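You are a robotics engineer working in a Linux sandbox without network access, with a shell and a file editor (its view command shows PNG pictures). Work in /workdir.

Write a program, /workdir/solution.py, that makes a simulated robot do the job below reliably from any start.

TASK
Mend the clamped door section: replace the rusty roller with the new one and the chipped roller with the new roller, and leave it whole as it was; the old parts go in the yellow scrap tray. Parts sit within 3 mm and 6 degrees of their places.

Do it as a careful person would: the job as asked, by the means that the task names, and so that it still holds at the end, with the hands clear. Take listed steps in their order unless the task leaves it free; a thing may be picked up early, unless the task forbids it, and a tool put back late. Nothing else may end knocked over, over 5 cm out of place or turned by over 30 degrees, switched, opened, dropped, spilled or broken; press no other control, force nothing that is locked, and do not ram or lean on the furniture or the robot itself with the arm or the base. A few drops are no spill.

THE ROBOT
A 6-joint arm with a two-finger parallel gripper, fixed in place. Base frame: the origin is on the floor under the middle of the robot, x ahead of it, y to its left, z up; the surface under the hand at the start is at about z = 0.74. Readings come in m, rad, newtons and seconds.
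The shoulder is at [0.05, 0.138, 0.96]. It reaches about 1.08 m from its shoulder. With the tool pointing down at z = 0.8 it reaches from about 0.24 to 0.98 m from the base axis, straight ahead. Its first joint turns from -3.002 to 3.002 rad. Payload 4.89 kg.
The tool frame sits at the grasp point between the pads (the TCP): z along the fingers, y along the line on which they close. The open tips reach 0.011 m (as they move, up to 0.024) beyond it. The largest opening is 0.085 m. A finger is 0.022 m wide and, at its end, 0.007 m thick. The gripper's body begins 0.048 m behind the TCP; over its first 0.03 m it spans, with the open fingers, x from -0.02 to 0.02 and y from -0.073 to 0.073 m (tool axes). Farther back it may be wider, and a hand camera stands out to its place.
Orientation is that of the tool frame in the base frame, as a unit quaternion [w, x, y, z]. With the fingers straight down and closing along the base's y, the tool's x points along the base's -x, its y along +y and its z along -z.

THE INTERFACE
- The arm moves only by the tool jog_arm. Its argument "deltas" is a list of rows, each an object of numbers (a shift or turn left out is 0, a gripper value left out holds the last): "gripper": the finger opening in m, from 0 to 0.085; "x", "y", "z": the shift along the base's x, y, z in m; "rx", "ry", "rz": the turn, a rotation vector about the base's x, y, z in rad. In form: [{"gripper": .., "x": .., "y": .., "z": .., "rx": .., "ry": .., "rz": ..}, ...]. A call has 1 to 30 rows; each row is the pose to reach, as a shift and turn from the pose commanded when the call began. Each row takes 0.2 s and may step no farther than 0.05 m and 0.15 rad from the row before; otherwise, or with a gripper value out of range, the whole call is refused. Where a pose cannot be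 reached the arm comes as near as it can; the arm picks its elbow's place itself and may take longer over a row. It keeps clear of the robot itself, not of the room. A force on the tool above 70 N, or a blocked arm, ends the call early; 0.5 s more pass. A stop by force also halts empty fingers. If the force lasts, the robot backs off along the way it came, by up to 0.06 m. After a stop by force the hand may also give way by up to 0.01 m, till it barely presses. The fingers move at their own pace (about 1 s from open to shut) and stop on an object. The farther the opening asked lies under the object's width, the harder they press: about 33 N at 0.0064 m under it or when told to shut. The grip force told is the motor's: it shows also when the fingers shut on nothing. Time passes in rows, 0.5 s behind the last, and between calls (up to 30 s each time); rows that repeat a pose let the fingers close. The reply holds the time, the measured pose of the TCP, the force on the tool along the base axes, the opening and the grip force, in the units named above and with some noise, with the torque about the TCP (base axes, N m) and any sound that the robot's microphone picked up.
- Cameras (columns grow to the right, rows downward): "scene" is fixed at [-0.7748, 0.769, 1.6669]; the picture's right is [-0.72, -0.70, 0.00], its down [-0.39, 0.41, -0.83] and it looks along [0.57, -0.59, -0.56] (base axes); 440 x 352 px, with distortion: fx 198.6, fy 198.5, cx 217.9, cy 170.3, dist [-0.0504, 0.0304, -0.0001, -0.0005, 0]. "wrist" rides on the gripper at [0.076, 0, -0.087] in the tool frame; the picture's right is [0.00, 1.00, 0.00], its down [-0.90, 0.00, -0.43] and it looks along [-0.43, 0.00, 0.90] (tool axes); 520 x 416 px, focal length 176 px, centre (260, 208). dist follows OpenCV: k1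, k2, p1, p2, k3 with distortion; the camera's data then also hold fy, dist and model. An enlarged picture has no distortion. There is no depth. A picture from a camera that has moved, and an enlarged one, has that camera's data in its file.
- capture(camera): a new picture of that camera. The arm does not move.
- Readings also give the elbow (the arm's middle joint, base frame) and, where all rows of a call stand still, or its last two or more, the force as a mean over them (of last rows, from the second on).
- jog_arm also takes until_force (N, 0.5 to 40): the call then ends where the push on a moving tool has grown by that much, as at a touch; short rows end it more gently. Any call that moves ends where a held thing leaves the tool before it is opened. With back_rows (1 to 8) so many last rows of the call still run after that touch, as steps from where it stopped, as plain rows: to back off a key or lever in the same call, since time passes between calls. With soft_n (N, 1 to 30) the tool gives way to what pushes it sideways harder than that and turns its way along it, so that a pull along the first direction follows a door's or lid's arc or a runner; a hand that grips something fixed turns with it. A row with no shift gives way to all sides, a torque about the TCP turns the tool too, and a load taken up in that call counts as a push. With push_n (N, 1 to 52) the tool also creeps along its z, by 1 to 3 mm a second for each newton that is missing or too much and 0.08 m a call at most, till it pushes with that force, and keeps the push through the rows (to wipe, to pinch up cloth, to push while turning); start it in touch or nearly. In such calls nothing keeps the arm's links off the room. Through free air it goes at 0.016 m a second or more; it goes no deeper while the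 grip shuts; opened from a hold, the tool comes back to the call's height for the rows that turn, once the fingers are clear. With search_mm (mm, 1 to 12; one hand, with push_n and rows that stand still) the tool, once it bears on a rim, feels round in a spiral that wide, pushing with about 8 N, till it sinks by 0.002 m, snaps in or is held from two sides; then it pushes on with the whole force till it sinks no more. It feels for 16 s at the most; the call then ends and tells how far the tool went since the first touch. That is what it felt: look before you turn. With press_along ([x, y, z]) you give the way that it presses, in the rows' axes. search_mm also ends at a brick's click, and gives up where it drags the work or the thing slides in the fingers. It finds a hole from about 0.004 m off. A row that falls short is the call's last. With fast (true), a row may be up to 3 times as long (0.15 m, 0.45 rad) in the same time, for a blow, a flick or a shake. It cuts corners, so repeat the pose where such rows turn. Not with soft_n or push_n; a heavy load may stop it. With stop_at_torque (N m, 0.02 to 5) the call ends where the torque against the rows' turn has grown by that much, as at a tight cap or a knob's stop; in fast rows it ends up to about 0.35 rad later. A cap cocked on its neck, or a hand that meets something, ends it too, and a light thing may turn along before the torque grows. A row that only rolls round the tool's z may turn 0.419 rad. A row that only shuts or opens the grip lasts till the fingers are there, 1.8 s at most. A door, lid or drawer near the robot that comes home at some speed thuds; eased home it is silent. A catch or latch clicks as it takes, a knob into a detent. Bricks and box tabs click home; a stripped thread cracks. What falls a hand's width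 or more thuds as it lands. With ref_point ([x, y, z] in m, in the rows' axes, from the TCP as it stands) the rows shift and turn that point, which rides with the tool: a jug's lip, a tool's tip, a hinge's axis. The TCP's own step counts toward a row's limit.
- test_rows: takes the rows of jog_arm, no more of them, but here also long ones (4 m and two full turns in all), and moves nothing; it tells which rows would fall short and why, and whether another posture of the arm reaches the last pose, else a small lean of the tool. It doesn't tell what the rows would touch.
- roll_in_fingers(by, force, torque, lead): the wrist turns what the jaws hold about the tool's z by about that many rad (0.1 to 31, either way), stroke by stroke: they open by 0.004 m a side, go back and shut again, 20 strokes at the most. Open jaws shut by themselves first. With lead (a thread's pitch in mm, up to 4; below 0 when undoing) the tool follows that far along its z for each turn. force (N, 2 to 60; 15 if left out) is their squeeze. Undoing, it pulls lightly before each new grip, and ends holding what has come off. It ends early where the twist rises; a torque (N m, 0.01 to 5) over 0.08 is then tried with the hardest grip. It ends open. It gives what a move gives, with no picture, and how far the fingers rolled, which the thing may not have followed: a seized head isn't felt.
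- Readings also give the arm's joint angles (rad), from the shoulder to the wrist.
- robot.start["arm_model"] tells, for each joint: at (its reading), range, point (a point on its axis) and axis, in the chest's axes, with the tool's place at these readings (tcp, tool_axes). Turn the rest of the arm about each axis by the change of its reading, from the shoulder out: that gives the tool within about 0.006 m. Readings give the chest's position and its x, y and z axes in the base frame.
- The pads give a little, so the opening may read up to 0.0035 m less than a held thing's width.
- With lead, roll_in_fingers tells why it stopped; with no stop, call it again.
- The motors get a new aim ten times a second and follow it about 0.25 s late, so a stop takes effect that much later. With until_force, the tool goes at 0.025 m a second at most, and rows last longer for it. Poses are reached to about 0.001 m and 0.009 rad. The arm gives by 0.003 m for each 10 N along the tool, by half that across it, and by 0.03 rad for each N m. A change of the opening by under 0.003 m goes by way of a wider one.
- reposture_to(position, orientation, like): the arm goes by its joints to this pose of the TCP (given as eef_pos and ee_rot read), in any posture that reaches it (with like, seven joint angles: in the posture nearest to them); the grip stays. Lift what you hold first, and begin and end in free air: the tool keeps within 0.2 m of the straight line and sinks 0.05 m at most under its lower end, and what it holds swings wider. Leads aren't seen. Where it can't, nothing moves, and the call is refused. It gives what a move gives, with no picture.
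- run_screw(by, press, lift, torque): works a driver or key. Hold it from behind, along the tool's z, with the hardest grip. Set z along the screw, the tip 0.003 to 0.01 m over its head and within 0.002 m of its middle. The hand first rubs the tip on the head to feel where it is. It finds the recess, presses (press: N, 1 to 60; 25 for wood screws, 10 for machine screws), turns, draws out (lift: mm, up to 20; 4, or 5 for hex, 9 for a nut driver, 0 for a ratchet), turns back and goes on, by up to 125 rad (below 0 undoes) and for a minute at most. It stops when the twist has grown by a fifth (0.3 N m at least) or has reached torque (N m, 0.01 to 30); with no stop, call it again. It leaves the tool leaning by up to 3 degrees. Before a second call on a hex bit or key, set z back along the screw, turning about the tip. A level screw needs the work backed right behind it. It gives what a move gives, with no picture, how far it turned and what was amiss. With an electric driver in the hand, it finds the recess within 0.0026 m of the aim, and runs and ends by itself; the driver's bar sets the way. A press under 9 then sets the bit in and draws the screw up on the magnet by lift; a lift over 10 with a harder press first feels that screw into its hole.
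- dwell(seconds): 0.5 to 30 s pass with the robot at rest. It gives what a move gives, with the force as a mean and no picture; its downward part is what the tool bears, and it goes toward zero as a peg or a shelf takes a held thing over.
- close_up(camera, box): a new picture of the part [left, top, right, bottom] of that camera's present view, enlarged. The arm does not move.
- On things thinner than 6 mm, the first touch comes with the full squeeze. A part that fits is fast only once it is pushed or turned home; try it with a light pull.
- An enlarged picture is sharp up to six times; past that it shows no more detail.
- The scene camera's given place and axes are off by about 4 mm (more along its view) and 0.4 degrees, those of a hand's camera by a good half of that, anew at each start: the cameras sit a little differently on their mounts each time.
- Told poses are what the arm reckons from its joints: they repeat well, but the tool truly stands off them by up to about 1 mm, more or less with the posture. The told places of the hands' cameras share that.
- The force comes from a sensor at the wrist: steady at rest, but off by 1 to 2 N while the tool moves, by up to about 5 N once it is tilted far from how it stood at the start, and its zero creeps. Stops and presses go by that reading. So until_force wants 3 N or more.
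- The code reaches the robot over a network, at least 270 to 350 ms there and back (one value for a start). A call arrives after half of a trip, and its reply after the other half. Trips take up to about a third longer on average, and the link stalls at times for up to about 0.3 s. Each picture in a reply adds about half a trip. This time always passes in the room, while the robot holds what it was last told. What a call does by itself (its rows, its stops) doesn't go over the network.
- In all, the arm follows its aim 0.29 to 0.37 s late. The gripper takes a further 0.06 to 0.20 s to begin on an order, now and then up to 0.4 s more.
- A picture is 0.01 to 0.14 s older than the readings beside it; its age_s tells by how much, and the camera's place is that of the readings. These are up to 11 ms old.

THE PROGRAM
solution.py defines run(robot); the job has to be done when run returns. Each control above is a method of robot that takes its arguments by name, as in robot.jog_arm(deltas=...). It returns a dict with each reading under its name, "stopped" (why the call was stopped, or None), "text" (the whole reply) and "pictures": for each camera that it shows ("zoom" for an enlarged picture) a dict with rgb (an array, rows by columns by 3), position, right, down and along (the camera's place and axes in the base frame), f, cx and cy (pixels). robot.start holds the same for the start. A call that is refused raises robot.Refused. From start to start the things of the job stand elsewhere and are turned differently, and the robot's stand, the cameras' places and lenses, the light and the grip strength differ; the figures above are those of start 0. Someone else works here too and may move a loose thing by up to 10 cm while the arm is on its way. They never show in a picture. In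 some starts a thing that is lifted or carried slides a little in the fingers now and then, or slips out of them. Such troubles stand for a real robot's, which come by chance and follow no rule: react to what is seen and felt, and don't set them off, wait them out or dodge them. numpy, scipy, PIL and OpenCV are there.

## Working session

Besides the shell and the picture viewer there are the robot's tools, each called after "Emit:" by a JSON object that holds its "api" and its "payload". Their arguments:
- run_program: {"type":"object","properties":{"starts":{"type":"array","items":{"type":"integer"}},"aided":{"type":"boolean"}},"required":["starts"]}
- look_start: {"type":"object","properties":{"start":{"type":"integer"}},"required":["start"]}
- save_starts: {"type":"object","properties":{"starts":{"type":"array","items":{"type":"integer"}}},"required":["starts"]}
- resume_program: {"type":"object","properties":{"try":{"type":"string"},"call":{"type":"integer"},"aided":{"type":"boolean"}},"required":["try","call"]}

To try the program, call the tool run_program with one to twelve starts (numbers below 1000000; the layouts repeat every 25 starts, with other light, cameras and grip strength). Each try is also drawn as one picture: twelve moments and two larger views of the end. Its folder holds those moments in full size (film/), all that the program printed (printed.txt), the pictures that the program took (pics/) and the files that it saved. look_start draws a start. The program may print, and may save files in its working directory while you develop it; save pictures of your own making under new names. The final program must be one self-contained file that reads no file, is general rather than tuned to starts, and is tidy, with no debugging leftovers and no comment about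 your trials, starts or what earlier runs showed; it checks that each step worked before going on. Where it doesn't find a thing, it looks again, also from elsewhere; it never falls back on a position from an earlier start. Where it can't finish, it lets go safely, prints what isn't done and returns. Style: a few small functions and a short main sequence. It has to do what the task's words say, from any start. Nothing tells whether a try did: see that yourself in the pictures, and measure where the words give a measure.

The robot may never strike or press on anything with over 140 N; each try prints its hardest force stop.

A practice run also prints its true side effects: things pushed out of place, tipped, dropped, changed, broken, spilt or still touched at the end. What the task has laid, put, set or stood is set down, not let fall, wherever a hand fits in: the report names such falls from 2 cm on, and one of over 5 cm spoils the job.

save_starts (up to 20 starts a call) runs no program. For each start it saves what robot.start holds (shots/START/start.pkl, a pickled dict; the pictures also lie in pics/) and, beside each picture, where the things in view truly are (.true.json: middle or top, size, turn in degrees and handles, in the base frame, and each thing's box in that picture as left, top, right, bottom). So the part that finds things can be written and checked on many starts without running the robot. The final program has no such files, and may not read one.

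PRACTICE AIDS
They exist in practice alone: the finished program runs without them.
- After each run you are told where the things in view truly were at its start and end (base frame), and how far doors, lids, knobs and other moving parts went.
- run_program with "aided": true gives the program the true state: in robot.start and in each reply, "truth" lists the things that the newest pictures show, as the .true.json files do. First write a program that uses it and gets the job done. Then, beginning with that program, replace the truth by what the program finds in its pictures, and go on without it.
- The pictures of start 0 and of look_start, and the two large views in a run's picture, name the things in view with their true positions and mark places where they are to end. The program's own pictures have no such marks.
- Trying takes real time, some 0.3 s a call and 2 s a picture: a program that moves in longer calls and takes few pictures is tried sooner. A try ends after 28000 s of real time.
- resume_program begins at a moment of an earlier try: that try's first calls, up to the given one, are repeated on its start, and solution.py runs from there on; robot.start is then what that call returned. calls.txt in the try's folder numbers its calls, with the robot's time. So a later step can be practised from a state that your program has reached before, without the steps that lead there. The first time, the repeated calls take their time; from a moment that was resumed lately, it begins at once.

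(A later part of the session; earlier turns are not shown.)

```bash
cd /workdir && ls && wc -l base.py vis.py job.py && cat mk.sh mkx.sh && cat e14.py && cat x0.py
```

```text
base.py
base0.py
base1.py
base2.py
base3.py
base4.py
base5.py
base6.py
base7.py
base8.py
cal.pkl
cal.py
cases.pkl
dat.py
dev.py
dev0.py
dev_before.py
e10.py
e11.py
e12.py
e13.py
e14.py
e8.py
e9.py
ed.py
ex.py
final049.py
good038.py
job.py
job0.py
job1.py
job2.py
job3.py
job4.py
job5.py
job6.py
job7.py
job8.py
lay.py
lg.sh
lib0.py
log.py
mk.sh
mkx.sh
mont.py
pics
rivets.pkl
runs
rv.py
shots
sm.py
solution.py
start0
strips.pkl
t1.py
t10.py
t11.py
t12.py
t13.py
t14.py
t15.py
t16.py
t17.py
t18.py
t19.py
t2.py
t20.py
t21.py
t21b.py
t22.py
t23.pkl
t23.py
t24.py
t25.py
t3.py
t30.py
t31.py
t32.py
t33.py
t34.py
t35.py
t36.py
t37.py
t38.py
t39.py
t4.py
t40.py
t41.py
t42.py
t43.py
t44.py
t45.py
t46.py
t47.py
t48.py
t49.py
t5.py
t50.py
t51.py
t52.py
t53.py
t54.py
t55.py
t56.py
t57.py
t58.py
t59.py
t6.py
t60.py
t61.py
t7.py
t8.py
t9.py
tools.py
trace.py
v
vis.py
vis0.py
vis1.py
vis3.py
vis4.py
vis6.py
vis7.py
vis8.py
x0.py
x1.py
x2.py
x3.py
x4.py
x5.py
x6.py
x7.py
x8.py
  232 base.py
  110 vis.py
  911 job.py
 1253 total
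#!/bin/bash
cd /workdir
cat base.py vis.py job.py > dev.py
if [ "$1" = final ]; then cp dev.py solution.py; else cat dev.py trace.py log.py > solution.py; fi
python3 -c "import ast;ast.parse(open('solution.py').read())"; wc -l dev.py
#!/bin/bash
cd /workdir
cat base.py vis.py job.py > dev.py
cat dev.py trace.py x0.py $1 log.py | sed 's/attempt in range(10):/attempt in range(5):/' > solution.py
python3 -c "import ast;ast.parse(open('solution.py').read())"

def rivets(arm, site, rng):
    U = rng.uniform; D = site.door; end = site.ends[0]
    for k in range(3):
        try:
            draw_rivet(arm, end.rivet, find_rivet(arm, site, end))
            x, y = [(U(-0.3, -0.1), U(-0.14, -0.1)), (U(0, 0.2), U(-0.14, -0.1)), (U(-0.32, -0.28), U(-0.1, -0.06))][k]
            u = D[:3, 0] * rng.choice([-0.018, 0.018])
            travel(arm, frame(*-2.3 * u) @ level(D @ frame(x, y), CLEAR + 0.015) @ DOWN, CLEAR + 0.015)
            drop(arm, u, 4)
        except Miss as m: print(m)
        arm.robot.dwell(seconds=2)
        note('== drop', k); n = _S['n']
        print('rivet', k, 'pic', len(_S['pics']), nearest(arm, site, 'push rivet', level(end.rivet.pose, BENCH) @ frame(y=-0.03)), end=' ')
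        if not after_slip(arm, site, park_rivet, end): return
        print('calls', _S['n'] - n)

def run(robot):
    arm, site = setup(robot); D = site.door
    rng = np.random.default_rng(int(abs(D[0, 3] * 1e6))); U = rng.uniform
    insist(arm, site, park_strip)
    end = site.ends[0]
    if abs(heading(D)) > 1.2: rivets(arm, site, rng)
    if not insist(arm, site, park_rivet, end): return
    def get(arm, site):
        let_go(arm, site)
        if apart(end.worn.pose, end.pocket) < 0.025:
            take(arm, end.worn, WHEEL_GRIP); pull(arm, end.pocket @ frame(y=-0.045) @ inv(arm.hold), 0.003)
        else: take_loose_roller(arm, site, end.worn, end.pocket)
        arm.rise(CLEAR)
    tray = locate(arm, site, site.tray).pose; tx, ty = (inv(D) @ tray)[:2, 3]
    for k in range(4 if abs(heading(D)) < 1.2 else 2):
        if not insist(arm, site, get): return
        u = [D[:3, 0], D[:3, 1], D[:3, 1], D[:3, 0]][k] * 0.02
        at = [D @ frame(U(-0.2, 0), -0.14), tray @ frame(U(-0.03, 0.03), U(-0.05, 0.02)), tray @ frame(U(-0.05, 0.05), U(-0.11, -0.07)), D @ frame(tx - 0.05, -0.13)][k]
        try:
            goal = arm.within_reach(level(at, CLEAR, heading(D)) @ DOWN, 0.96)
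            travel(arm, frame(*-2.3 * u) @ goal); drop(arm, u, 4)
        except Miss as m: print('setup', m); let_go(arm, site)
        robot.dwell(seconds=2); note('== drop', k); n = _S['n']
        if k == 0: end.worn.pose = arm.losses[-1] = frame(*0.14 * D[:3, 0]) @ end.worn.pose
        print('roller', k, 'pic', len(_S['pics']), nearest(arm, site, 'rusty roller', end.worn.pose), 'tray', np.round([tx, ty], 3), end=' ')
        ok = after_slip(arm, site, scrap_roller, end)
        print(ok, 'calls', _S['n'] - n, nearest(arm, site, 'rusty roller', end.worn.pose))
        if not ok: return

def setup(robot):
    arm = Arm(robot)
    ends = [SimpleNamespace(worn=replace(w), new=replace(NEW), rivet=replace(RIVET)) for w in (RUSTY, CHIPPED)]
    site = SimpleNamespace(ends=ends, strip=replace(STRIP), tray=replace(TRAY), block=replace(BLOCK), face=None, strays=[])
    site.things = [site.strip, site.tray, site.block] + [part for end in ends for part in (end.worn, end.new, end.rivet)]
    site.attempt = 0
    survey(arm, site)
    _S['site'] = site
    return arm, site

def drop(arm, shift, rows=5, lead=3):
    """Opens the fingers while moving: they are open after about `lead` rows."""
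    d = [dict(zip('xyz', map(float, np.array(shift) * (k + 1)))) for k in range(rows)]
    d[max(0, lead - 2)]['gripper'] = min(0.085, arm.width + 0.03)
    part, arm.load = arm.load, None
    arm.read(arm.robot.jog_arm(deltas=d)); arm.aim = arm.pose
    part.pose = arm.pose @ arm.hold; part.upset = True; arm.losses.append(part.pose)

def state(arm, D, name):
    T = arm.robot.capture(camera='scene')['truth'] + arm.robot.capture(camera='wrist')['truth']
    return sorted({(t['tilt'], tuple(np.round(carry(inv(D), t['centre']), 3).tolist()), round(t['yaw'] - np.degrees(heading(D)))) for t in T if t['name'] == name})


def nearest(arm, site, name, near):
    arm.rise(CLEAR + 0.04); arm.hover(level(near, BENCH, heading(site.door)), 0.3)
    T = [t for t in arm.robot.capture(camera='wrist')['truth'] if t['name'] == name]
    if not T: return None
    t = min(T, key=lambda t: np.linalg.norm(np.array(t['centre'])[:2] - near[:2, 3]) + (name == 'push rivet' and t['tilt'] == 0))
    return (*np.round(1000 * carry(inv(level(site.door, BENCH)), t['centre'])).astype(int).tolist(), 'yaw', round(t['yaw'] - np.degrees(heading(site.door))), 'tilt', t['tilt'])


def after_slip(arm, site, step, *a):
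    def f(arm, site):
        if not site.attempt: raise Miss('-')
        step(arm, site, *a)
    return insist(arm, site, f)

import builtins
def print(*a, **k):
    if a != ('Miss: -',): builtins.print(*a, **k)
```

```bash
cd /workdir && cat base.py
```

```text
"""Mends the clamped door section: both worn rollers out, two new ones in."""
from dataclasses import dataclass, replace
from functools import partial
from itertools import product
from types import SimpleNamespace

import cv2
import numpy as np
from scipy import ndimage
from scipy.optimize import least_squares
from scipy.spatial.transform import Rotation

inv = np.linalg.inv


class Miss(Exception):
    """A step did not work out."""


# ---------------------------------------------------------------- geometry

def frame(x=0.0, y=0.0, z=0.0, yaw=0.0, pitch=0.0, roll=0.0):
    """A pose as a 4 x 4 matrix."""
    T = np.eye(4)
    T[:3, :3] = Rotation.from_euler("ZYX", [yaw, pitch, roll]).as_matrix()
    T[:3, 3] = x, y, z
    return T


def nudge(step):
    """A pose from a shift and a rotation vector."""
    T = frame(*step[:3])
    T[:3, :3] = Rotation.from_rotvec(step[3:6]).as_matrix()
    return T


def carry(T, points):
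    return np.asarray(points, float) @ T[:3, :3].T + T[:3, 3]


def rotvec(T):
    return Rotation.from_matrix(T[:3, :3]).as_rotvec()


def heading(T):
    return np.arctan2(T[1, 0], T[0, 0])


def apart(A, B):
    return np.linalg.norm(A[:3, 3] - B[:3, 3])


def level(T, z, yaw=None):
    """The level pose at height z over T."""
    return frame(T[0, 3], T[1, 3], z, heading(T) if yaw is None else yaw)


def close_to(T, places, reach):
    """Whether a pose is within reach of one of the places, as seen from above."""
    return any(apart(level(T, place[2, 3]), place) < reach for place in places)


def camera_pose(picture):
    T = frame(*picture["position"])
    T[:3, :3] = np.transpose([picture["right"], picture["down"], picture["along"]])
    return T


def line(a, b, z=0.0, gap=0.003):
    """Points along an edge, each as place and tangent."""
    a, b = np.array([*a, z]), np.array([*b, z])
    length = np.linalg.norm(b - a)
    count = max(2, round(length / gap))
    return np.array([[a + (b - a) * (k + 0.5) / count, (b - a) / length] for k in range(count)])


def box(width, depth, z=0.0, gap=0.003, corner=0.002):
    x, y, c = width / 2, depth / 2, corner
    return np.vstack([line((c - x, s * y), (x - c, s * y), z, gap) for s in (-1, 1)]
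                     + [line((s * x, c - y), (s * x, y - c), z, gap) for s in (-1, 1)])


def ring(x, y, radius, z=0.0, count=24):
    turns = np.linspace(0, 2 * np.pi, count, endpoint=False)
    return np.array([[(x + radius * np.cos(t), y + radius * np.sin(t), z), (-np.sin(t), np.cos(t), 0)] for t in turns])


def cloud(x, y, z, gap=0.004):
    """Points that fill a box given by its three ranges."""
    return np.array(list(product(*(np.linspace(a, b, int(abs(b - a) / gap) + 2) for a, b in (x, y, z)))))


# Fingers down and closing along a thing's x, the camera on its -y side.
DOWN = frame(yaw=np.pi / 2, pitch=np.pi)
DOWNWARD = np.array([0.0, 0.0, -1.0])
BENCH = 0.74
# How much wider than a part the fingers open round it.
PLAY = 0.014


# ---------------------------------------------------------------- arm

class Arm:
    """The robot's controls in terms of poses. `load` is the part in the fingers, `hold` its pose in the tool frame."""

    def __init__(self, robot):
        self.robot, self.load, self.hold, self.snapped, self.losses = robot, None, None, False, []
        self.read(robot.start)
        self.aim = self.pose
        joint = np.array(robot.start["arm_model"]["point"]) + robot.start["chest position"]
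        axis = np.array(robot.start["arm_model"]["axis"][1])
        flat = joint - np.outer((joint - joint[0]) @ axis, axis)
        self.root, self.offset = joint[0], (joint[5] - joint[0]) @ axis
        self.span = np.linalg.norm(flat[3] - flat[1]) + np.linalg.norm(flat[4] - flat[3])
        self.wrist = np.linalg.norm((joint[6] - joint[5]) @ np.cross(axis, self.pose[:3, 2]))
        self.hand = (self.pose[:3, 3] - joint[5]) @ self.pose[:3, 2]
        self.lens = robot.start["pictures"]["wrist"]
        self.mount = inv(self.pose) @ camera_pose(self.lens)
        self.correction = np.eye(4)

    def read(self, reply):
        """Takes in a reply, keeps track of the load and notices its loss; tells what stopped the call."""
        self.pose = frame(*reply["eef_pos"])
        self.pose[:3, :3] = Rotation.from_quat(np.roll(reply["ee_rot"], -1)).as_matrix()
        self.width = reply["gripper_width"]
        self.snapped |= "snap" in reply.get("text", "")
        if self.load:
            self.load.pose = self.pose @ self.hold
            if self.width < 0.002 or "left the tool" in reply["text"]:
                part, self.load, self.aim = self.load, None, self.pose
                part.upset = True
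                self.losses.append(part.pose)
                raise Miss(f"the {part.name} slipped out of the fingers")
        return reply.get("stopped")

    def posture(self, T):
        """How far the arm is stretched (1 is straight) and the last joint's angle at a tool pose."""
        w = T[:3, 3] - self.hand * T[:3, 2] - self.root
        swing = np.arctan2(w[1], w[0]) - np.arcsin(min(1, self.offset / np.hypot(w[0], w[1])))
        axis = np.array([-np.sin(swing), np.cos(swing), 0])
        out = np.cross(T[:3, 2], axis)
        out /= np.linalg.norm(out)
        stretch = np.linalg.norm(w - self.offset * axis - self.wrist * out) / self.span
        return stretch, np.arctan2(out @ T[:3, 1], -out @ T[:3, 0])

    def reaches(self, *poses):
        return all(0.2 < stretch < 0.988 and abs(roll) < 2.98 for stretch, roll in map(self.posture, poses))

    def within_reach(self, T, most=0.99):
        """The nearest pose toward or away from the arm's foot at which it is neither folded nor stretched too far."""
        x, y, _ = self.root - T[:3, 3]
        poses = (frame(share * x, share * y) @ T for share in sorted(np.arange(-100, 100) / 200, key=abs))
        return next((pose for pose in poses if 0.2 < self.posture(pose)[0] < most), T)

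    def move(self, goal, step=0.04, gripper=None, **options):
        """Goes straight to a pose, rolling the hand the way round that the last joint allows; tells what stopped it."""
        start = self.aim
        roll = self.posture(goal)[1] - self.posture(start)[1]
        shift = goal[:3, 3] - start[:3, 3]
        swing = rotvec(goal @ frame(yaw=-roll) @ inv(start))
        count = int(max(np.linalg.norm(shift) / step, (abs(roll) + np.linalg.norm(swing)) / 0.13)) + 1
        path = [nudge([0, 0, 0, *swing * s]) @ start @ frame(yaw=roll * s) for s in np.arange(1, count + 1) / count]
        for k, T in enumerate(path):
            T[:3, 3] = start[:3, 3] + shift * (k + 1) / count
        path = [self.within_reach(T, np.inf) for T in path[:-1]] + [goal, goal]
        for leg in (path[k:k + 22] for k in range(0, len(path), 22)):
            deltas = (np.r_[(T - self.aim)[:3, 3], rotvec(T @ inv(self.aim))].tolist() for T in leg)
            rows = [dict(zip(("x", "y", "z", "rx", "ry", "rz"), delta)) for delta in deltas]
            if gripper is not None:
                rows[0]["gripper"] = gripper
            stopped = self.read(self.robot.jog_arm(deltas=rows, **options))
            self.aim = leg[-1]
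            if stopped or apart(self.aim, self.pose) > 0.01:
                self.aim = self.pose
                return stopped or "the arm fell short"
        # Rows count from the commanded pose, which is not told: the readings pull its estimate along.
        if apart(self.aim, self.pose) < 0.002:
            lag = inv(self.aim) @ self.pose
            self.aim = self.aim @ nudge(0.35 * np.r_[lag[:3, 3], rotvec(lag)])

    def go(self, goal, gripper=None):
        stopped = self.move(goal, 0.02 if self.load else 0.04, gripper)
        if stopped:
            raise Miss(stopped)

    def feel(self, goal, force, step=0.002):
        """Creeps toward a pose; tells whether something stopped the hand."""
        return self.move(goal, step, until_force=force)

    def grip(self, opening):
        self.read(self.robot.jog_arm(deltas=[{"gripper": opening}, {}, {}]))

    def release(self):
        self.load = None
        self.grip(min(0.085, self.width + PLAY))

    def push_in(self, seat, along, force, slack):
        """Pushes the load along a way into its seat, spiralling on the rim if need be; tells whether it got there."""
        def seated():
            return (seat - self.load.pose)[:3, 3] @ along < slack

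        self.snapped = False
        self.feel(frame(*0.008 * along) @ seat @ inv(self.hold), force)
        if not seated():
            self.read(self.robot.jog_arm(deltas=[{}] * 3, push_n=max(8, force), search_mm=5, press_along=along.tolist()))
            self.aim = self.pose
        return seated()

    def rise(self, z):
        """Goes up to at least that height, drawing in as far as its reach asks for."""
        if self.pose[2, 3] < z - 0.002:
            self.go(self.within_reach(frame(z=z - self.aim[2, 3]) @ self.aim))

    def hover(self, place, height):
        """Points the hand at a place from that high above it, leaning if need be; tells whether it could."""
        for lean in sorted(np.arange(-0.4, 1.0, 0.1), key=abs):
            T = place @ frame(roll=lean) @ frame(z=height / np.cos(lean)) @ DOWN
            if self.reaches(T):
                self.go(T)
                return True
        return False

    def zoom(self, place, radius):
        """An enlarged picture of what lies round a place."""
        x, y, z = carry(inv(self.pose @ self.mount), place[:3, 3])
        rows, columns = self.lens["rgb"].shape[:2]
        half = np.clip(self.lens["f"] * radius / z, rows / 12, rows / 2) * np.array([columns / rows, 1])
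        middle = np.array([self.lens["cx"], self.lens["cy"]]) + self.lens["f"] * np.array([x, y]) / z
        middle = np.clip(middle, half, [columns, rows] - half)
        window = np.round([*middle - half, *middle + half]).astype(int).tolist()
        return View(self.robot.close_up(camera="wrist", box=window)["pictures"]["zoom"], self.correction)
```

```bash
cd /workdir && cat vis.py
```

```text
# ---------------------------------------------------------------- pictures

class View:
    """A picture with the camera's pose."""

    def __init__(self, picture, correction):
        self.picture, self.rgb = picture, picture["rgb"].astype(np.float32)
        self.f, self.middle = picture["f"], np.array([picture["cx"], picture["cy"]]) - 0.5
        self.camera = camera_pose(picture) @ correction

    def pixel(self, points):
        p = carry(inv(self.camera), points)
        return self.middle + self.f * p[..., :2] / np.maximum(p[..., 2:], 1e-3)

    def sample(self, pixels):
        """The colours at these pixels; NaN outside the picture."""
        grid = pixels.astype(np.float32).reshape(-1, pixels.shape[-2], 2)
        colours = cv2.remap(self.rgb, grid, None, cv2.INTER_LINEAR, borderValue=(np.nan,) * 3)
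        return colours.reshape(*pixels.shape[:-1], 3)

    def beside_hand(self, points):
        """The colours at these points; NaN from the fingertips on, where the hand may hide them."""
        pixels = self.pixel(points)
        pixels[pixels[..., 1] > self.middle[1] + 0.09 * self.f] = -9
        return self.sample(pixels)

    def colours(self, points):
        """The colours at those of the points that are in plain view."""
        colours = self.beside_hand(points)
        return colours[~np.isnan(colours[:, 0])]

    def tint(self, pose, x, y, radius):
        """The usual colour on a circle of a thing's top face."""
        colours = self.sample(self.pixel(carry(pose, ring(x, y, radius)[:, 0])))
        colours = colours[~np.isnan(colours[:, 0])]
        return np.median(colours, 0) + 5 if len(colours) else np.full(3, np.nan)

    def plan(self, plane, radius, cell):
        """The picture down to the fingertips as seen from straight above on a plane, rows along its y."""
        ticks = np.arange(-round(radius / cell), round(radius / cell) + 1) * cell
        x, y = np.meshgrid(ticks, ticks)
        return self.beside_hand(carry(plane, np.dstack([x, y, 0 * x]))), ticks

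    def search(self, outline, plane, radius, cell, turns, count=1, spacing=0.01):
        """The poses on a plane at which an outline best meets the picture's edges."""
        half = int(np.linalg.norm(outline[:, 0], axis=1).max() / cell) + 1
        image, ticks = self.plan(plane, radius + half * cell, cell)
        image, ticks = np.log(image + 20), ticks[half:]
        gx, gy = (np.nan_to_num(cv2.Sobel(image, -1, *d) / 8) for d in ((1, 0), (0, 1)))
        field = ((gx + 1j * gy) ** 2).sum(2) / ((gx ** 2 + gy ** 2).sum(2) + 0.001)
        field = cv2.GaussianBlur(np.dstack([field.real, field.imag]).astype(np.float32), (0, 0), 0.7)
        scores = []
        for turn in turns:
            place, tangent = (carry(frame(yaw=turn), outline[:, k]) for k in (0, 1))
            across = -(tangent[:, 0] + 1j * tangent[:, 1]) ** 2 / len(outline)
            template = np.zeros((2 * half + 1, 2 * half + 1, 2), np.float32)
            column, row = (np.round(place[:, :2] / cell).astype(int) + half).T
            np.add.at(template, (row, column), np.c_[across.real, across.imag])
            scores.append(cv2.matchTemplate(field, template, cv2.TM_CCORR))
        best, which = np.max(scores, 0), np.argmax(scores, 0)
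        rows, columns = np.nonzero(best == ndimage.maximum_filter(best, int(spacing / cell)))
        order = np.argsort(-best[rows, columns])[:count]
        return [plane @ frame(ticks[c], ticks[r], 0, turns[which[r, c]]) for r, c in zip(rows[order], columns[order])]

    def edges(self, outline, pose, reach):
        """For each point of an outline: the nearest clear edge across it, the way across, how clear it is,
        and whether the picture shows it."""
        points = carry(pose, outline[:, 0])
        at = self.pixel(points)
        along = self.pixel(carry(pose, outline[:, 0] + 1e-4 * outline[:, 1])) - at
        along /= np.linalg.norm(along, axis=1, keepdims=True)
        across = along[:, ::-1] * (1, -1)
        reach = max(1.5, reach * self.f / np.linalg.norm(points - self.camera[:3, 3], axis=1).min())
        steps = np.arange(-int(2 * reach) - 6, int(2 * reach) + 7) / 2
        lines = at[:, None] + steps[:, None] * across[:, None]
        profile = np.log(np.mean([self.sample(lines + k * along[:, None]) for k in (-1, 0, 1)], 0) + 20)
        slope = np.nan_to_num(np.linalg.norm(ndimage.gaussian_filter1d(profile, 1.6, 1, 1), axis=2)) * 2
        peak = (slope >= np.roll(slope, 1, 1)) & (slope > np.roll(slope, -1, 1)) & (abs(steps) <= reach)
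        merit = peak * slope / (slope + 0.03) * np.exp(-(steps / reach) ** 2)
        k = np.clip(merit.argmax(1), 1, len(steps) - 2)
        a, b, c = (slope[np.arange(len(k)), k + d] for d in (-1, 0, 1))
        offset = steps[k] + np.clip((a - c) / (a - 2 * b + c - 1e-9), -1, 1) / 4
        clear = (merit.max(1) > 0) * b ** 2 / (b ** 2 + 0.015 ** 2)
        return at + offset[:, None] * across, across, clear, ~np.isnan(profile).any((1, 2))


def fit(views, outline, pose, reach=0.004, free=(0, 1, 5)):
    """Draws an outline onto the edges in the views; gives its pose and the share of it that was found."""
    def moved(x):
        step = np.zeros(6)
        step[list(free)] = x
        return pose @ nudge(step)

    def misses(x):
        points = carry(moved(x), outline[:, 0])
        return ((np.vstack([view.pixel(points) for view in views]) - at) * across).sum(1)

    for reach in np.geomspace(reach, 0.0008, 4):
        at, across, clear, shown = map(np.concatenate, zip(*(view.edges(outline, pose, reach) for view in views)))
        x = least_squares(lambda x: np.r_[misses(x) * clear, 20 * x], np.zeros(len(free)), loss="cauchy",
                          f_scale=reach * 600, x_scale=1e-3).x
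        share = np.sum(clear * shown * (abs(misses(x)) < 1.5)) / max(shown.sum(), 0.4 * len(outline))
        pose = moved(x)
    return pose, share


def best_fit(view, outline, guesses, *options):
    return max((fit([view], outline, guess, *options) for guess in guesses), key=lambda found: found[1])
```

```bash
cd /workdir && sed -n 1,460p job.py
```

```text
# ---------------------------------------------------------------- the parts
# A thing's pose is that of the middle of its top face. The door's x runs along it, its y into the pockets.

def sightings(view, part, near, radius, slides=(0, -2, 2)):
    """The poses round a place at which a part's outline fits a picture best, each with the share of it that was found."""
    return [best_fit(view, part.outline, [guess @ frame(y=k * part.cell) for k in slides], 2 * part.cell, part.free)
            for guess in view.search(part.outline, near, radius, part.cell, part.turns, 6, part.spacing)]


def spot(view, part, near, radius):
    """The pose of the nearest such part that a picture shows round a place, or None."""
    return min((pose for pose, share in sightings(view, part, near, radius) if share > part.share and part.test(view, pose)),
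               key=lambda T: apart(T, near), default=None)


@dataclass(eq=False)
class Part:
    """A thing's shape and width in the fingers, how it is known in a picture, and where it was last seen or held.

    `home` is where it is first sought, in the door's frame; `upset` says that it may have moved since."""
    name: str
    size: tuple
    width: float = 0.0
    boxes: list = None
    outline: np.ndarray = None
    cell: float = 0.003
    spacing: float = 0.05
    turns: object = None
    share: float = 0.55
    test: object = lambda view, pose: True
    spot: object = spot
    free: tuple = (0, 1, 5)
    home: tuple = (0, 0)
    pose: np.ndarray = None
    view: View = None
    upset: bool = False

    @property
    def body(self):
        x, y, z = self.size
        return self.boxes or [[(-x / 2, x / 2), (-y / 2, y / 2), (-z, 0)]]

    @property
    def points(self):
        return np.vstack([cloud(*solid) for solid in self.body])


def yellow(colours, depth=1.5):
    red, green, blue = np.moveaxis(colours, -1, 0)
    return (green > depth * blue) & (red > 0.85 * green) & (red < 1.6 * green)


def shaft_edges(view, pose):
    """How clearly two edges that mirror each other run from a rivet's head toward its -x."""
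    x, y = np.meshgrid(np.arange(-0.027, -0.0095, 0.001), np.linspace(-0.005, 0.005, 21))
    shade = np.log(view.sample(view.pixel(carry(pose, np.dstack([x, y, 0 * x - 0.003])))) + 20).mean(2)
    slope = np.nan_to_num(np.median(np.gradient(shade, axis=0), 1))
    return -slope @ slope[::-1]


def brass_heads(view, near, radius):
    """The patches of a rivet head's size and hue that are a far deeper yellow than all round them."""
    plan, ticks = view.plan(near, radius + 0.015, 0.001)
    light = np.median(view.rgb, (0, 1))
    plan /= light
    for depth in (1.25, 1.5, 1.75, 2.0):
        mask = ndimage.binary_closing(yellow(plan, depth) & (plan[..., 0] > 0.35), iterations=2).astype(np.uint8)
        _, labels, stats, middles = cv2.connectedComponentsWithStats(mask)
        for label, (_, _, *sides, area) in enumerate(stats):
            if 60 < area < 215 and 9 < min(sides) and max(sides) < 22:
                red, green, blue = np.nanmedian(plan[labels == label], 0)
                glaring = red * light[0] > 240
                if (glaring or 1.14 < red / green < 1.37) and red > 0.5 and green > 1.2 * depth * blue:
                    yield near @ frame(*ticks[0] + 0.001 * middles[label])


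def spot_rivet(view, part, near, radius):
    """The nearest rivet head, turned the way that its shaft shows best."""
    poses = (max((head @ frame(yaw=turn) for turn in part.turns), key=partial(shaft_edges, view))
             for head in sorted(brass_heads(view, near, radius), key=partial(apart, near)))
    return next((pose for pose in poses if part.test(view, pose)), None)


def is_new_roller(view, pose):
    """Bare metal, with a dark rivet hole and a brass axle."""
    face, hole, axle = view.tint(pose, 0, 0, 0.02), view.tint(pose, 0, 0.0105, 0.0028), view.tint(pose, 0, -0.0135, 0.0015)
    warmth = (axle[0] / axle[2]) / (face[0] / face[2])
    return face.max() < 1.4 * face.min() and hole.sum() < 0.62 * face.sum() and 1.5 < warmth < 3


def is_worn_roller(view, pose, rusty):
    face, hole = view.tint(pose, 0, 0, 0.02), view.tint(pose, 0, 0.0105, 0.0028)
    return hole.sum() < 0.8 * face.sum() and (face[0] > 1.4 * face[2]) == rusty and not is_new_roller(view, pose)


def is_tray(view, pose):
    """Yellow inside the rim and none round it."""
    rings = box(0.112, 0.152, -0.012)[:, 0], box(0.17, 0.21, -0.015)[:, 0]
    inside, outside = (yellow(view.colours(carry(pose, points[points[:, 1] < 0.04]))) for points in rings)
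    return inside.sum() > 0.8 * len(inside) and outside.sum() < 0.2 * len(outside)


def is_block(view, pose):
    """Wood with two dark holes."""
    face = view.tint(pose, 0, 0, 0.012)
    return face[0] > 1.2 * face[2] and all(view.tint(pose, x, 0, 0.0025).sum() < 0.7 * face.sum() for x in HOLES)


def spot_strip(view, part, near, radius):
    """The clearest even grey band of the strip's size, flat or on its side; the fainter it is, the more ends must show."""
    bands = []
    for guise in (part, STRIP_ON_SIDE):
        for pose, share in sightings(view, guise, near @ frame(z=guise.size[2] - part.size[2]), radius, range(-6, 7, 2)):
            before, left, middle, right, after = (view.tint(pose, x, 0, 0.004).mean()
                                                  for x in (-0.198, -0.18, 0, 0.18, 0.198))
            even = middle > 0.5 * np.median(view.rgb) and all(abs(np.log([left / middle, right / middle])) < 0.3)
            ends = np.sum(abs(np.log([left / before, right / after])) > 0.09)
            if even and ends and share > 1 - 0.15 * ends:
                bands.append((level(pose, near[2, 3]), share + 0.05 * ends))
    return max(bands, key=lambda band: band[1], default=[None])[0]


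def shows_grooves(view, pose):
    groove, land = (view.colours(carry(pose, list(product(np.arange(-0.18, 0.18, 0.002), np.add(GROOVES, y), [0])))).sum(1)
                    for y in (0, 0.003))
    return len(groove) > 20 and np.percentile(groove, 80) < 0.9 * np.median(land)


HOLES = (-0.022, 0.022)
GROOVES = (-0.006, 0, 0.006)
HALF_ROUND = np.radians(range(-90, 90, 2))

NEW = Part("new roller", (0.052, 0.045, 0.019), 0.052, cell=0.0015, turns=np.radians(range(0, 360, 6)), test=is_new_roller,
           boxes=[[(-0.026, 0.026), (-0.0225, 0.0225), (-0.019, 0)], [(-0.012, 0.012), (-0.033, -0.0225), (-0.015, -0.004)]],
           outline=np.vstack([box(0.052, 0.045, corner=0.003),
                              ring(0, 0.0105, 0.0039, count=30), ring(0, -0.0135, 0.0035, count=16)]), home=(-0.25, 0.1))
RUSTY = replace(NEW, name="rusty roller", share=0.78, test=partial(is_worn_roller, rusty=True))
CHIPPED = replace(RUSTY, name="chipped roller", test=partial(is_worn_roller, rusty=False))

RIVET = Part("rivet", (0.014, 0.014, 0.037), 0.014, turns=[0], spot=spot_rivet)
RIVET_HEAD = replace(RIVET, name="rivet's head", size=(0.014, 0.014, 0.011))
# A lying rivet's pose is that of the middle of its head, with the shaft toward -x.
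LYING_RIVET = replace(
    RIVET, name="fallen rivet", size=(0.064, 0.014, 0.0078), turns=np.radians(range(0, 360, 3)),
    boxes=[[(-0.0055, 0.0055), (-0.007, 0.007), (-0.0078, 0.006)], [(-0.031, -0.0055), (-0.003, 0.003), (-0.007, -0.001)]],
    test=lambda view, pose: shaft_edges(view, pose) > 0.0026)

TRAY = Part("scrap tray", (0.124, 0.164, 0.03), spacing=0.12, turns=HALF_ROUND, test=is_tray, home=(0.3, 0),
            boxes=[[(x - 0.003, x + 0.003), (-0.083, 0.083), (-0.03, 0)] for x in (-0.06, 0.06)]
            + [[(-0.063, 0.063), (y - 0.003, y + 0.003), (-0.03, 0)] for y in (-0.08, 0.08)],
            outline=box(0.124, 0.164, gap=0.005, corner=0.008))
BLOCK = Part("rivet block", (0.09, 0.044, 0.03), cell=0.0015, spacing=0.09, turns=HALF_ROUND[::2], test=is_block,
             outline=np.vstack([box(0.09, 0.044, gap=0.005, corner=0.004)] + [ring(x, 0, 0.004) for x in HOLES]),
             home=(-0.3, -0.05))

STRIP = Part("cover strip", (0.38, 0.024, 0.014), 0.024, turns=np.radians(range(-90, 90)), spot=spot_strip,
             outline=np.vstack([box(0.38, 0.024, gap=0.004, corner=0.004)]
                               + [line((x, -0.008), (x, 0.008), gap=0.0008) for x in (-0.19, 0.19)]))
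STRIP_ON_SIDE = replace(STRIP, size=(0.38, 0.014, 0.024), outline=STRIP.outline * (1, 14 / 24, 1))
GROOVED_STRIP = replace(STRIP, test=shows_grooves, outline=np.vstack([STRIP.outline] + [
    line((-0.184, y + side), (0.184, y + side), gap=0.008) for y in GROOVES for side in (-0.0007, 0.0007)]))

DOOR = Part("door section", (0.46, 0.06, 0.052), spacing=0.46, turns=np.radians(range(-20, 21)), free=(0, 1, 2, 5),
            outline=np.vstack([line((-0.23, -0.021), (0.23, -0.021), gap=0.006)] + [edge for s in (-1, 1) for edge in (
                line((s * 0.23, -0.021), (s * 0.23, 0.024), gap=0.002), line((s * 0.204, 0.024), (s * 0.23, 0.024)),
                line((s * 0.204, 0.024), (s * 0.204, 0.038), gap=0.002), line((s * 0.12, 0.038), (s * 0.204, 0.038)),
                line((s * 0.067, 0.027), (s * 0.067, 0.07), 0.005), line((s * 0.093, 0.027), (s * 0.093, 0.07), 0.005))]))
DOOR_TOP = BENCH + DOOR.size[2]
# The height at which the hand and what it holds pass over the door.
CLEAR = DOOR_TOP + 0.06
# How far before the door things are carried along it.
LANE = -0.13
# The door with its clamps and their feet, as boxes.
DOOR_SOLIDS = ([[(-0.23, 0.23), (-0.021, 0.024), (-0.03, 0)], [(-0.204, 0.204), (-0.021, 0.038), (-0.03, 0)]]
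               + [[(x - 0.013, x + 0.013), (0.027, 0.072), (-0.03, 0.013)] for x in (-0.08, 0.08)]
               + [[(x - 0.04, x + 0.04), (-0.018, 0.08), (-0.052, -0.03)] for x in (-0.08, 0.08)])
# The grain of the plans that tell where there is room.
CELL = 0.003
# The tool's pose on a part.
STRIP_GRIP = frame(z=0.012, yaw=np.pi / 2) @ DOWN
RIVET_GRIP = frame(z=0.0155) @ DOWN
WHEEL_GRIP = frame(0, -0.0235, 0.0045) @ DOWN


def fingertip(opening):
    """How far the fingers reach beyond the tool point."""
    return np.interp(opening, [0, 0.03, 0.052, 0.064, 0.085], [0.0244, 0.024, 0.0213, 0.019, 0.0115])


def fingers(opening):
    """Points of the fingers and their linkage in the tool frame."""
    y = opening / 2
    return np.vstack([cloud((-0.011, 0.011), (s * y, s * (y + 0.012)), (-0.024, fingertip(opening))) for s in (-1, 1)]
                     + [cloud((-0.015, 0.015), (-y - 0.033, y + 0.033), (-0.09, -0.024), 0.01)])


def hand(opening):
    """Points of the fingers, what they close on, the hand's body and its camera."""
    return np.vstack([fingers(opening), cloud((-0.011, 0.011), (-opening / 2, opening / 2), [fingertip(opening)] * 2),
                      cloud((-0.054, 0.04), (-0.04, 0.04), (-0.2, -0.08), 0.02),
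                      cloud((0.04, 0.098), (-0.015, 0.015), (-0.115, -0.08), 0.015)])


# ---------------------------------------------------------------- finding things

def look(arm, part, place, radius=0.22):
    """Follows up a part seen round a place till it has a picture from right above it; tells whether it got one."""
    for _ in range(3):
        if not arm.hover(place, BENCH + 0.3 - place[2, 3]):
            break
        view = arm.zoom(place, max(0.2, 0.55 * part.size[0]))
        pose = part.spot(view, part, place, radius)
        if pose is None:
            break
        if apart(pose, place) < 0.03:
            part.pose, part.view = pose, view
            return True
        place = level(pose, place[2, 3], heading(place))
    return False


def along_door(site, pose):
    return (inv(site.door) @ pose)[0, 3]


def solids(site, but=None):
    """What is known to stand on the bench, as (pose, box) pairs."""
    things = [part for part in site.things if part.pose is not None and not part.upset and part is not but]
    return [(site.door, solid) for solid in DOOR_SOLIDS] + [(part.pose, solid) for part in things for solid in part.body]


def ground(site, part):
    """The height of what lies under a part's middle."""
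    tops = [BENCH]
    for pose, (xs, ys, zs) in solids(site, part):
        x, y, _ = carry(inv(pose), part.pose[:3, 3])
        if min(x - xs[0], xs[1] - x, y - ys[0], ys[1] - y) > 0.004:
            tops.append(pose[2, 3] + zs[1])
    return max(tops)


def haunts(site, last, guises):
    """Where to look for a part, how far round and in which guise: where it was, on the door, then all over the bench."""
    if guises[0].upset:
        yield from product([level(last, BENCH)], [0.12], guises)
    yield level(last, BENCH), 0.22, guises[0]
    yield from product([site.door @ frame(np.clip(along_door(site, last), -0.15, 0.15))], [0.22], guises)
    if guises[0].upset and site.block.pose is not None:
        yield from product([site.block.pose], [0.05], guises)
    for grid in (product((-0.33, 0, 0.33), (0.12, -0.18)), product((-0.5, -0.17, 0.17, 0.5), (0.2, -0.05))):
        places = sorted((level(site.door @ frame(*xy), BENCH) for xy in grid), key=partial(apart, last))
        yield from ((place, 0.22, guise) for guise in guises for place in places)


def locate(arm, site, *guises):
    """Looks for a part till it is found; gives the guise in which it is."""
    sought = guises[0]
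    last = site.door @ frame(*sought.home) if sought.pose is None else sought.pose
    arm.rise(CLEAR + 0.04)
    for place, radius, part in haunts(site, last, guises):
        for _ in range(2):
            if not look(arm, part, level(place, place[2, 3] + part.size[2], heading(site.door)), radius):
                break
            if abs(ground(site, part) - place[2, 3]) < 0.002:
                return part
            place, radius = level(part.pose, ground(site, part)), 0.03
    sought.pose, sought.upset = last, True
    raise Miss(f"no {sought.name} was found")


def find_door(arm):
    """Sweeps the bench for the door section; gives its rough pose."""
    door, whole = replace(DOOR), np.vstack([DOOR.outline, STRIP.outline + [(0, 0, STRIP.size[2]), (0, 0, 0)]])
    x, y, _ = arm.pose[:3, 3] - arm.root
    arm.rise(BENCH + 0.3)
    for bearing in sorted((-1.0, -0.5, 0, 0.5, 1.0), key=lambda bearing: abs(bearing - np.arctan2(y, x))):
        front = frame(*arm.root[:2], 0, bearing - np.pi / 2)
        arm.move(front @ frame(0, 0.5, BENCH + 0.41, roll=0.35) @ DOWN, gripper=0.085)
        plane = front @ frame(0, 0.65, DOOR_TOP)
        if look(arm, door, arm.zoom(plane, 1).search(whole, plane, 0.45, 0.005, HALF_ROUND)[0]):
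            return level(door.pose, DOOR_TOP)
    raise Miss("the door section was not found")


def calibrate(arm, block):
    """Finds how the camera sits on its mount from three views of the rivet block; gives the block's pose."""
    holes = [(x, 0, 0) for x in HOLES]
    pictures, seen = [], []
    for turn, height in ((0, 0.1), (1.5, 0.1), (-1.5, 0.06)):
        arm.hover(block @ frame(yaw=turn), height)
        view = arm.zoom(block, 0.05)
        pose = view.search(BLOCK.outline, block, 0.03, 0.001, np.radians([-4, 0, 4]))[0]
        pose, _ = fit([view], BLOCK.outline, pose, 0.003, (0, 1, 2, 5))
        pictures.append(view.picture)
        seen.append(view.pixel(carry(pose, holes)))

    def misses(x):
        points = carry(block @ frame(x[6], x[7], 0, x[8]), holes)
        pixels = [View(picture, nudge(x)).pixel(points) for picture in pictures]
        return np.r_[np.ravel(pixels) - np.ravel(seen), x[:3] / 0.005, x[3:6] / 0.008]

    result = least_squares(misses, np.zeros(9), x_scale=1e-3)
    if abs(result.fun).max() > 4:
        raise Miss("the views of the rivet block disagree")
    arm.correction = nudge(result.x)
    return block @ frame(*result.x[6:8], 0, result.x[8])


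def spot_end(view, part, guess, x):
    """Where the point at x along the strip or the door is in a close picture."""
    outline = part.outline - [(x, 0, 0), (0, 0, 0)]
    outline = outline[abs(outline[:, 0, 0]) < 0.06]
    pose, _ = best_fit(view, outline, view.search(outline, guess @ frame(x), 0.016, 0.0004, [0], 8, 0.003), 0.0012)
    return pose[:3, 3]


def measure(arm, part, guess):
    """The exact pose of the strip or the door, and the close pictures of its ends from which it comes."""
    arm.rise(CLEAR + 0.04)
    views = {}
    for x in sorted((-0.18, 0.18), key=lambda x: apart(guess @ frame(x), arm.pose)):
        arm.hover(guess @ frame(x), 0.1)
        views[x] = arm.zoom(guess @ frame(x), 0.06)
    left, right = (spot_end(views[x], part, guess, x) for x in sorted(views))
    pose, share = fit(views.values(), part.outline, frame(*(left + right) / 2, np.arctan2(*(right - left)[1::-1])), 0.0012)
    whole = share > 0.7 and abs(np.linalg.norm(right - left) - 0.36) < 0.004
    if not whole or not all(part.test(view, pose) for view in views.values()):
        raise Miss(f"the {part.name} does not lie as it should")
    return pose, list(views.values())


def recheck(arm, part):
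    """A last look at a small part from just above it."""
    view = arm.zoom(part.pose, 0.7 * part.size[0])
    pose, share = fit([view], part.outline, part.pose, 0.003, part.free)
    if share < 0.5 or not part.test(view, pose):
        raise Miss(f"the {part.name} is not where it was")
    part.pose = pose


def mottling(arm, site, roller):
    """The faint pattern of hues on a new roller's top face, which alone tells its faces apart; seen anew if it glares."""
    x, y = np.meshgrid(np.linspace(-0.022, 0.022, 89), np.linspace(-0.019, 0.019, 77))
    for turn in (None, 0, 1.5, -1.5):
        if turn is not None:
            arm.hover(level(roller.pose, roller.pose[2, 3], heading(site.door) + turn), 0.12)
        view = arm.zoom(roller.pose, 0.04)
        pose, _ = fit([view], roller.outline, roller.pose, 0.002)
        colours = np.nan_to_num(view.sample(view.pixel(carry(pose, np.dstack([x, y, 0 * x])))))
        if np.percentile(colours, 80) < 250:
            break
    plain = np.hypot(x, abs(y + 0.0015) - 0.012) > 0.0058
    hue = np.log((colours[..., 0] + 5) / (colours[..., 2] + 5)) * plain
    fine, coarse = (ndimage.gaussian_filter(hue, r) / ndimage.gaussian_filter(plain + 1e-9, r) for r in (3, 10))
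    return np.sign(fine - coarse)[plain]


def seen_hold(arm):
    """The load's pose in the tool frame, as the camera sees it."""
    pose, _ = fit([arm.zoom(arm.load.pose, 0.04)], arm.load.outline, arm.load.pose, 0.003)
    return inv(arm.pose) @ pose


# ---------------------------------------------------------------- room for the hand

def strange_edges(view, plane, radius, known, margin):
    """A plan of how sharp a picture's edges are, but for those within a margin of the known solids."""
    image, ticks = view.plan(plane, radius, CELL)
    image = cv2.GaussianBlur(np.log(image + 20), (0, 0), 0.6)
    slope = np.nan_to_num(np.hypot(*(np.linalg.norm(d, axis=2) for d in np.gradient(image, axis=(0, 1)))), nan=1)
    unknown = np.ones(slope.shape, np.uint8)
    eye = carry(inv(plane), view.camera[:3, 3])
    for pose, solid in known:
        rays = carry(inv(plane) @ pose, list(product(*solid))) - eye
        shade = eye[:2] - rays[:, :2] * eye[2] / rays[:, 2:]
        cv2.fillConvexPoly(unknown, cv2.convexHull(np.round((shade - ticks[0]) / CELL).astype(np.int32)), 0)
    return slope * (CELL * ndimage.distance_transform_edt(unknown) > margin), ticks


def spot_stray(site, losses, view, part, near, radius):
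    """The nearest patch of a roller's size that nothing accounts for, close to where one was lost; notes its size."""
    slope, ticks = strange_edges(view, near, 0.25, solids(site), 0.007)
    edges = slope > 0.1
    labels, count = ndimage.label(ndimage.binary_dilation(edges, iterations=2))
    patches = []
    for label in range(1, count + 1):
        patch = edges & (labels == label)
        (x, y), sides, turn = cv2.minAreaRect(ticks[np.argwhere(patch)[:, ::-1]].astype(np.float32))
        pose = near @ frame(x, y, 0, np.radians(turn + 90 * np.argmax(sides)))
        if 0.038 < max(sides) < 0.085 and min(sides) > 0.01 and max(abs(x), abs(y)) < radius and slope[patch].max() > 0.19:
            patches.append((pose, np.sort(sides)[::-1] - CELL))
    # A patch may be a shadow, so every third attempt passes over those that were tried before.
    tried = [] if site.attempt % 3 else site.strays
    for pose, sides in sorted(patches, key=lambda patch: apart(patch[0], near)):
        others = (spot(view, kind, pose, 0.02) for kind in (NEW, RUSTY, CHIPPED) if kind.name != part.name)
        if close_to(pose, losses, 0.25) and not close_to(pose, tried, 0.02) and all(other is None for other in others):
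            part.size = (*sides, part.size[2])
            return pose


def elbow_room(view, site, middle, radius, part):
    """From a picture, a function that tells how far some points stay from all that stands round a place but a part.

    Whatever is neither known nor bare bench is taken for a steep hill."""
    plane, others = level(middle, BENCH, heading(site.door)), solids(site, part)
    own = [(part.pose, solid) for solid in part.body if view is part.view]
    slope, ticks = strange_edges(view, plane, radius, others + own, 0.0145)
    # Soft shadows have no sharp edge in them.
    edges = ndimage.binary_propagation(slope > 0.12, np.ones((3, 3)), slope > 0.05)
    labels, _ = ndimage.label(ndimage.binary_opening(~edges, iterations=2))
    central = labels[np.hypot(*np.meshgrid(ticks, ticks)) < radius / 2]
    bare = labels == np.bincount(central[central > 0], minlength=1).argmax()
    beside = CELL * (ndimage.distance_transform_edt(bare) - ndimage.distance_transform_edt(~bare))
    frames, boxes = np.array([inv(pose) for pose, _ in others]), np.array([solid for _, solid in others])

    def clearance(points):
        x, y, z = carry(inv(plane), points).T
        side = ndimage.map_coordinates(beside, (np.array([y, x]) - ticks[0]) / CELL, order=1, mode="nearest")
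        local = frames[:, :3, :3] @ points.T + frames[:, :3, 3:]
        gaps = np.maximum(boxes[..., :1] - local, local - boxes[..., 1:]).max(1)
        return min(gaps.min(), np.maximum(side, side + (z - 0.02) / 3).min())
    return clearance


def has_room(arm, site, part, tool, shape):
    """Whether a tool pose at a part just seen is in reach and leaves the open fingers or the whole hand clear."""
    clearance = elbow_room(part.view, site, part.pose, 0.18, part)
    return arm.reaches(tool, frame(z=0.12) @ tool) and clearance(carry(tool, shape(part.width + PLAY))) > 0.003


def roomiest(arm, clearance, options, enough):
    """Of (tool pose, points on the tool, cost, ...), the option in reach that leaves the points most room for its cost."""
    def merit(option):
        T, points, cost, *_ = option
        room = clearance(carry(T, points))
        return min(room, enough) + 4 * min(room, enough / 4) - cost - 0.0003 * abs(arm.posture(T)[1])

    options = [option for option in options if arm.reaches(option[0], frame(z=0.16) @ option[0])]
    if not options:
        raise Miss("the place is out of reach")
    return max(options, key=merit)


def free_place(arm, site, part, grip, wish, turns=(0,)):
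    """A pose for a part on bare bench before the door, near the wished place."""
    middle = level(site.door @ frame(wish[0] / 2, -0.18), BENCH + part.size[2])
    arm.rise(CLEAR + 0.04)
    arm.hover(middle, 0.28)
    clearance = elbow_room(arm.zoom(middle, 0.3), site, middle, 0.36, part)
    points = np.vstack([fingers(0.07), carry(inv(grip), part.points[::7])])
    options = [(level(site.door @ frame(x, y, 0, turn), middle[2, 3]) @ grip, points,
                0.05 * np.hypot(x - wish[0], y - wish[1]) + 0.005 * abs(turn))
               for x in np.arange(-0.24, 0.25, 0.03) for y in np.arange(-0.29, -0.08, 0.02) for turn in turns]
    return roomiest(arm, clearance, options, 0.035)[0] @ inv(grip)


def loose_grips(part):
    """The ways to grip a loose part, each as tool pose, points on the tool, cost and opening."""
```

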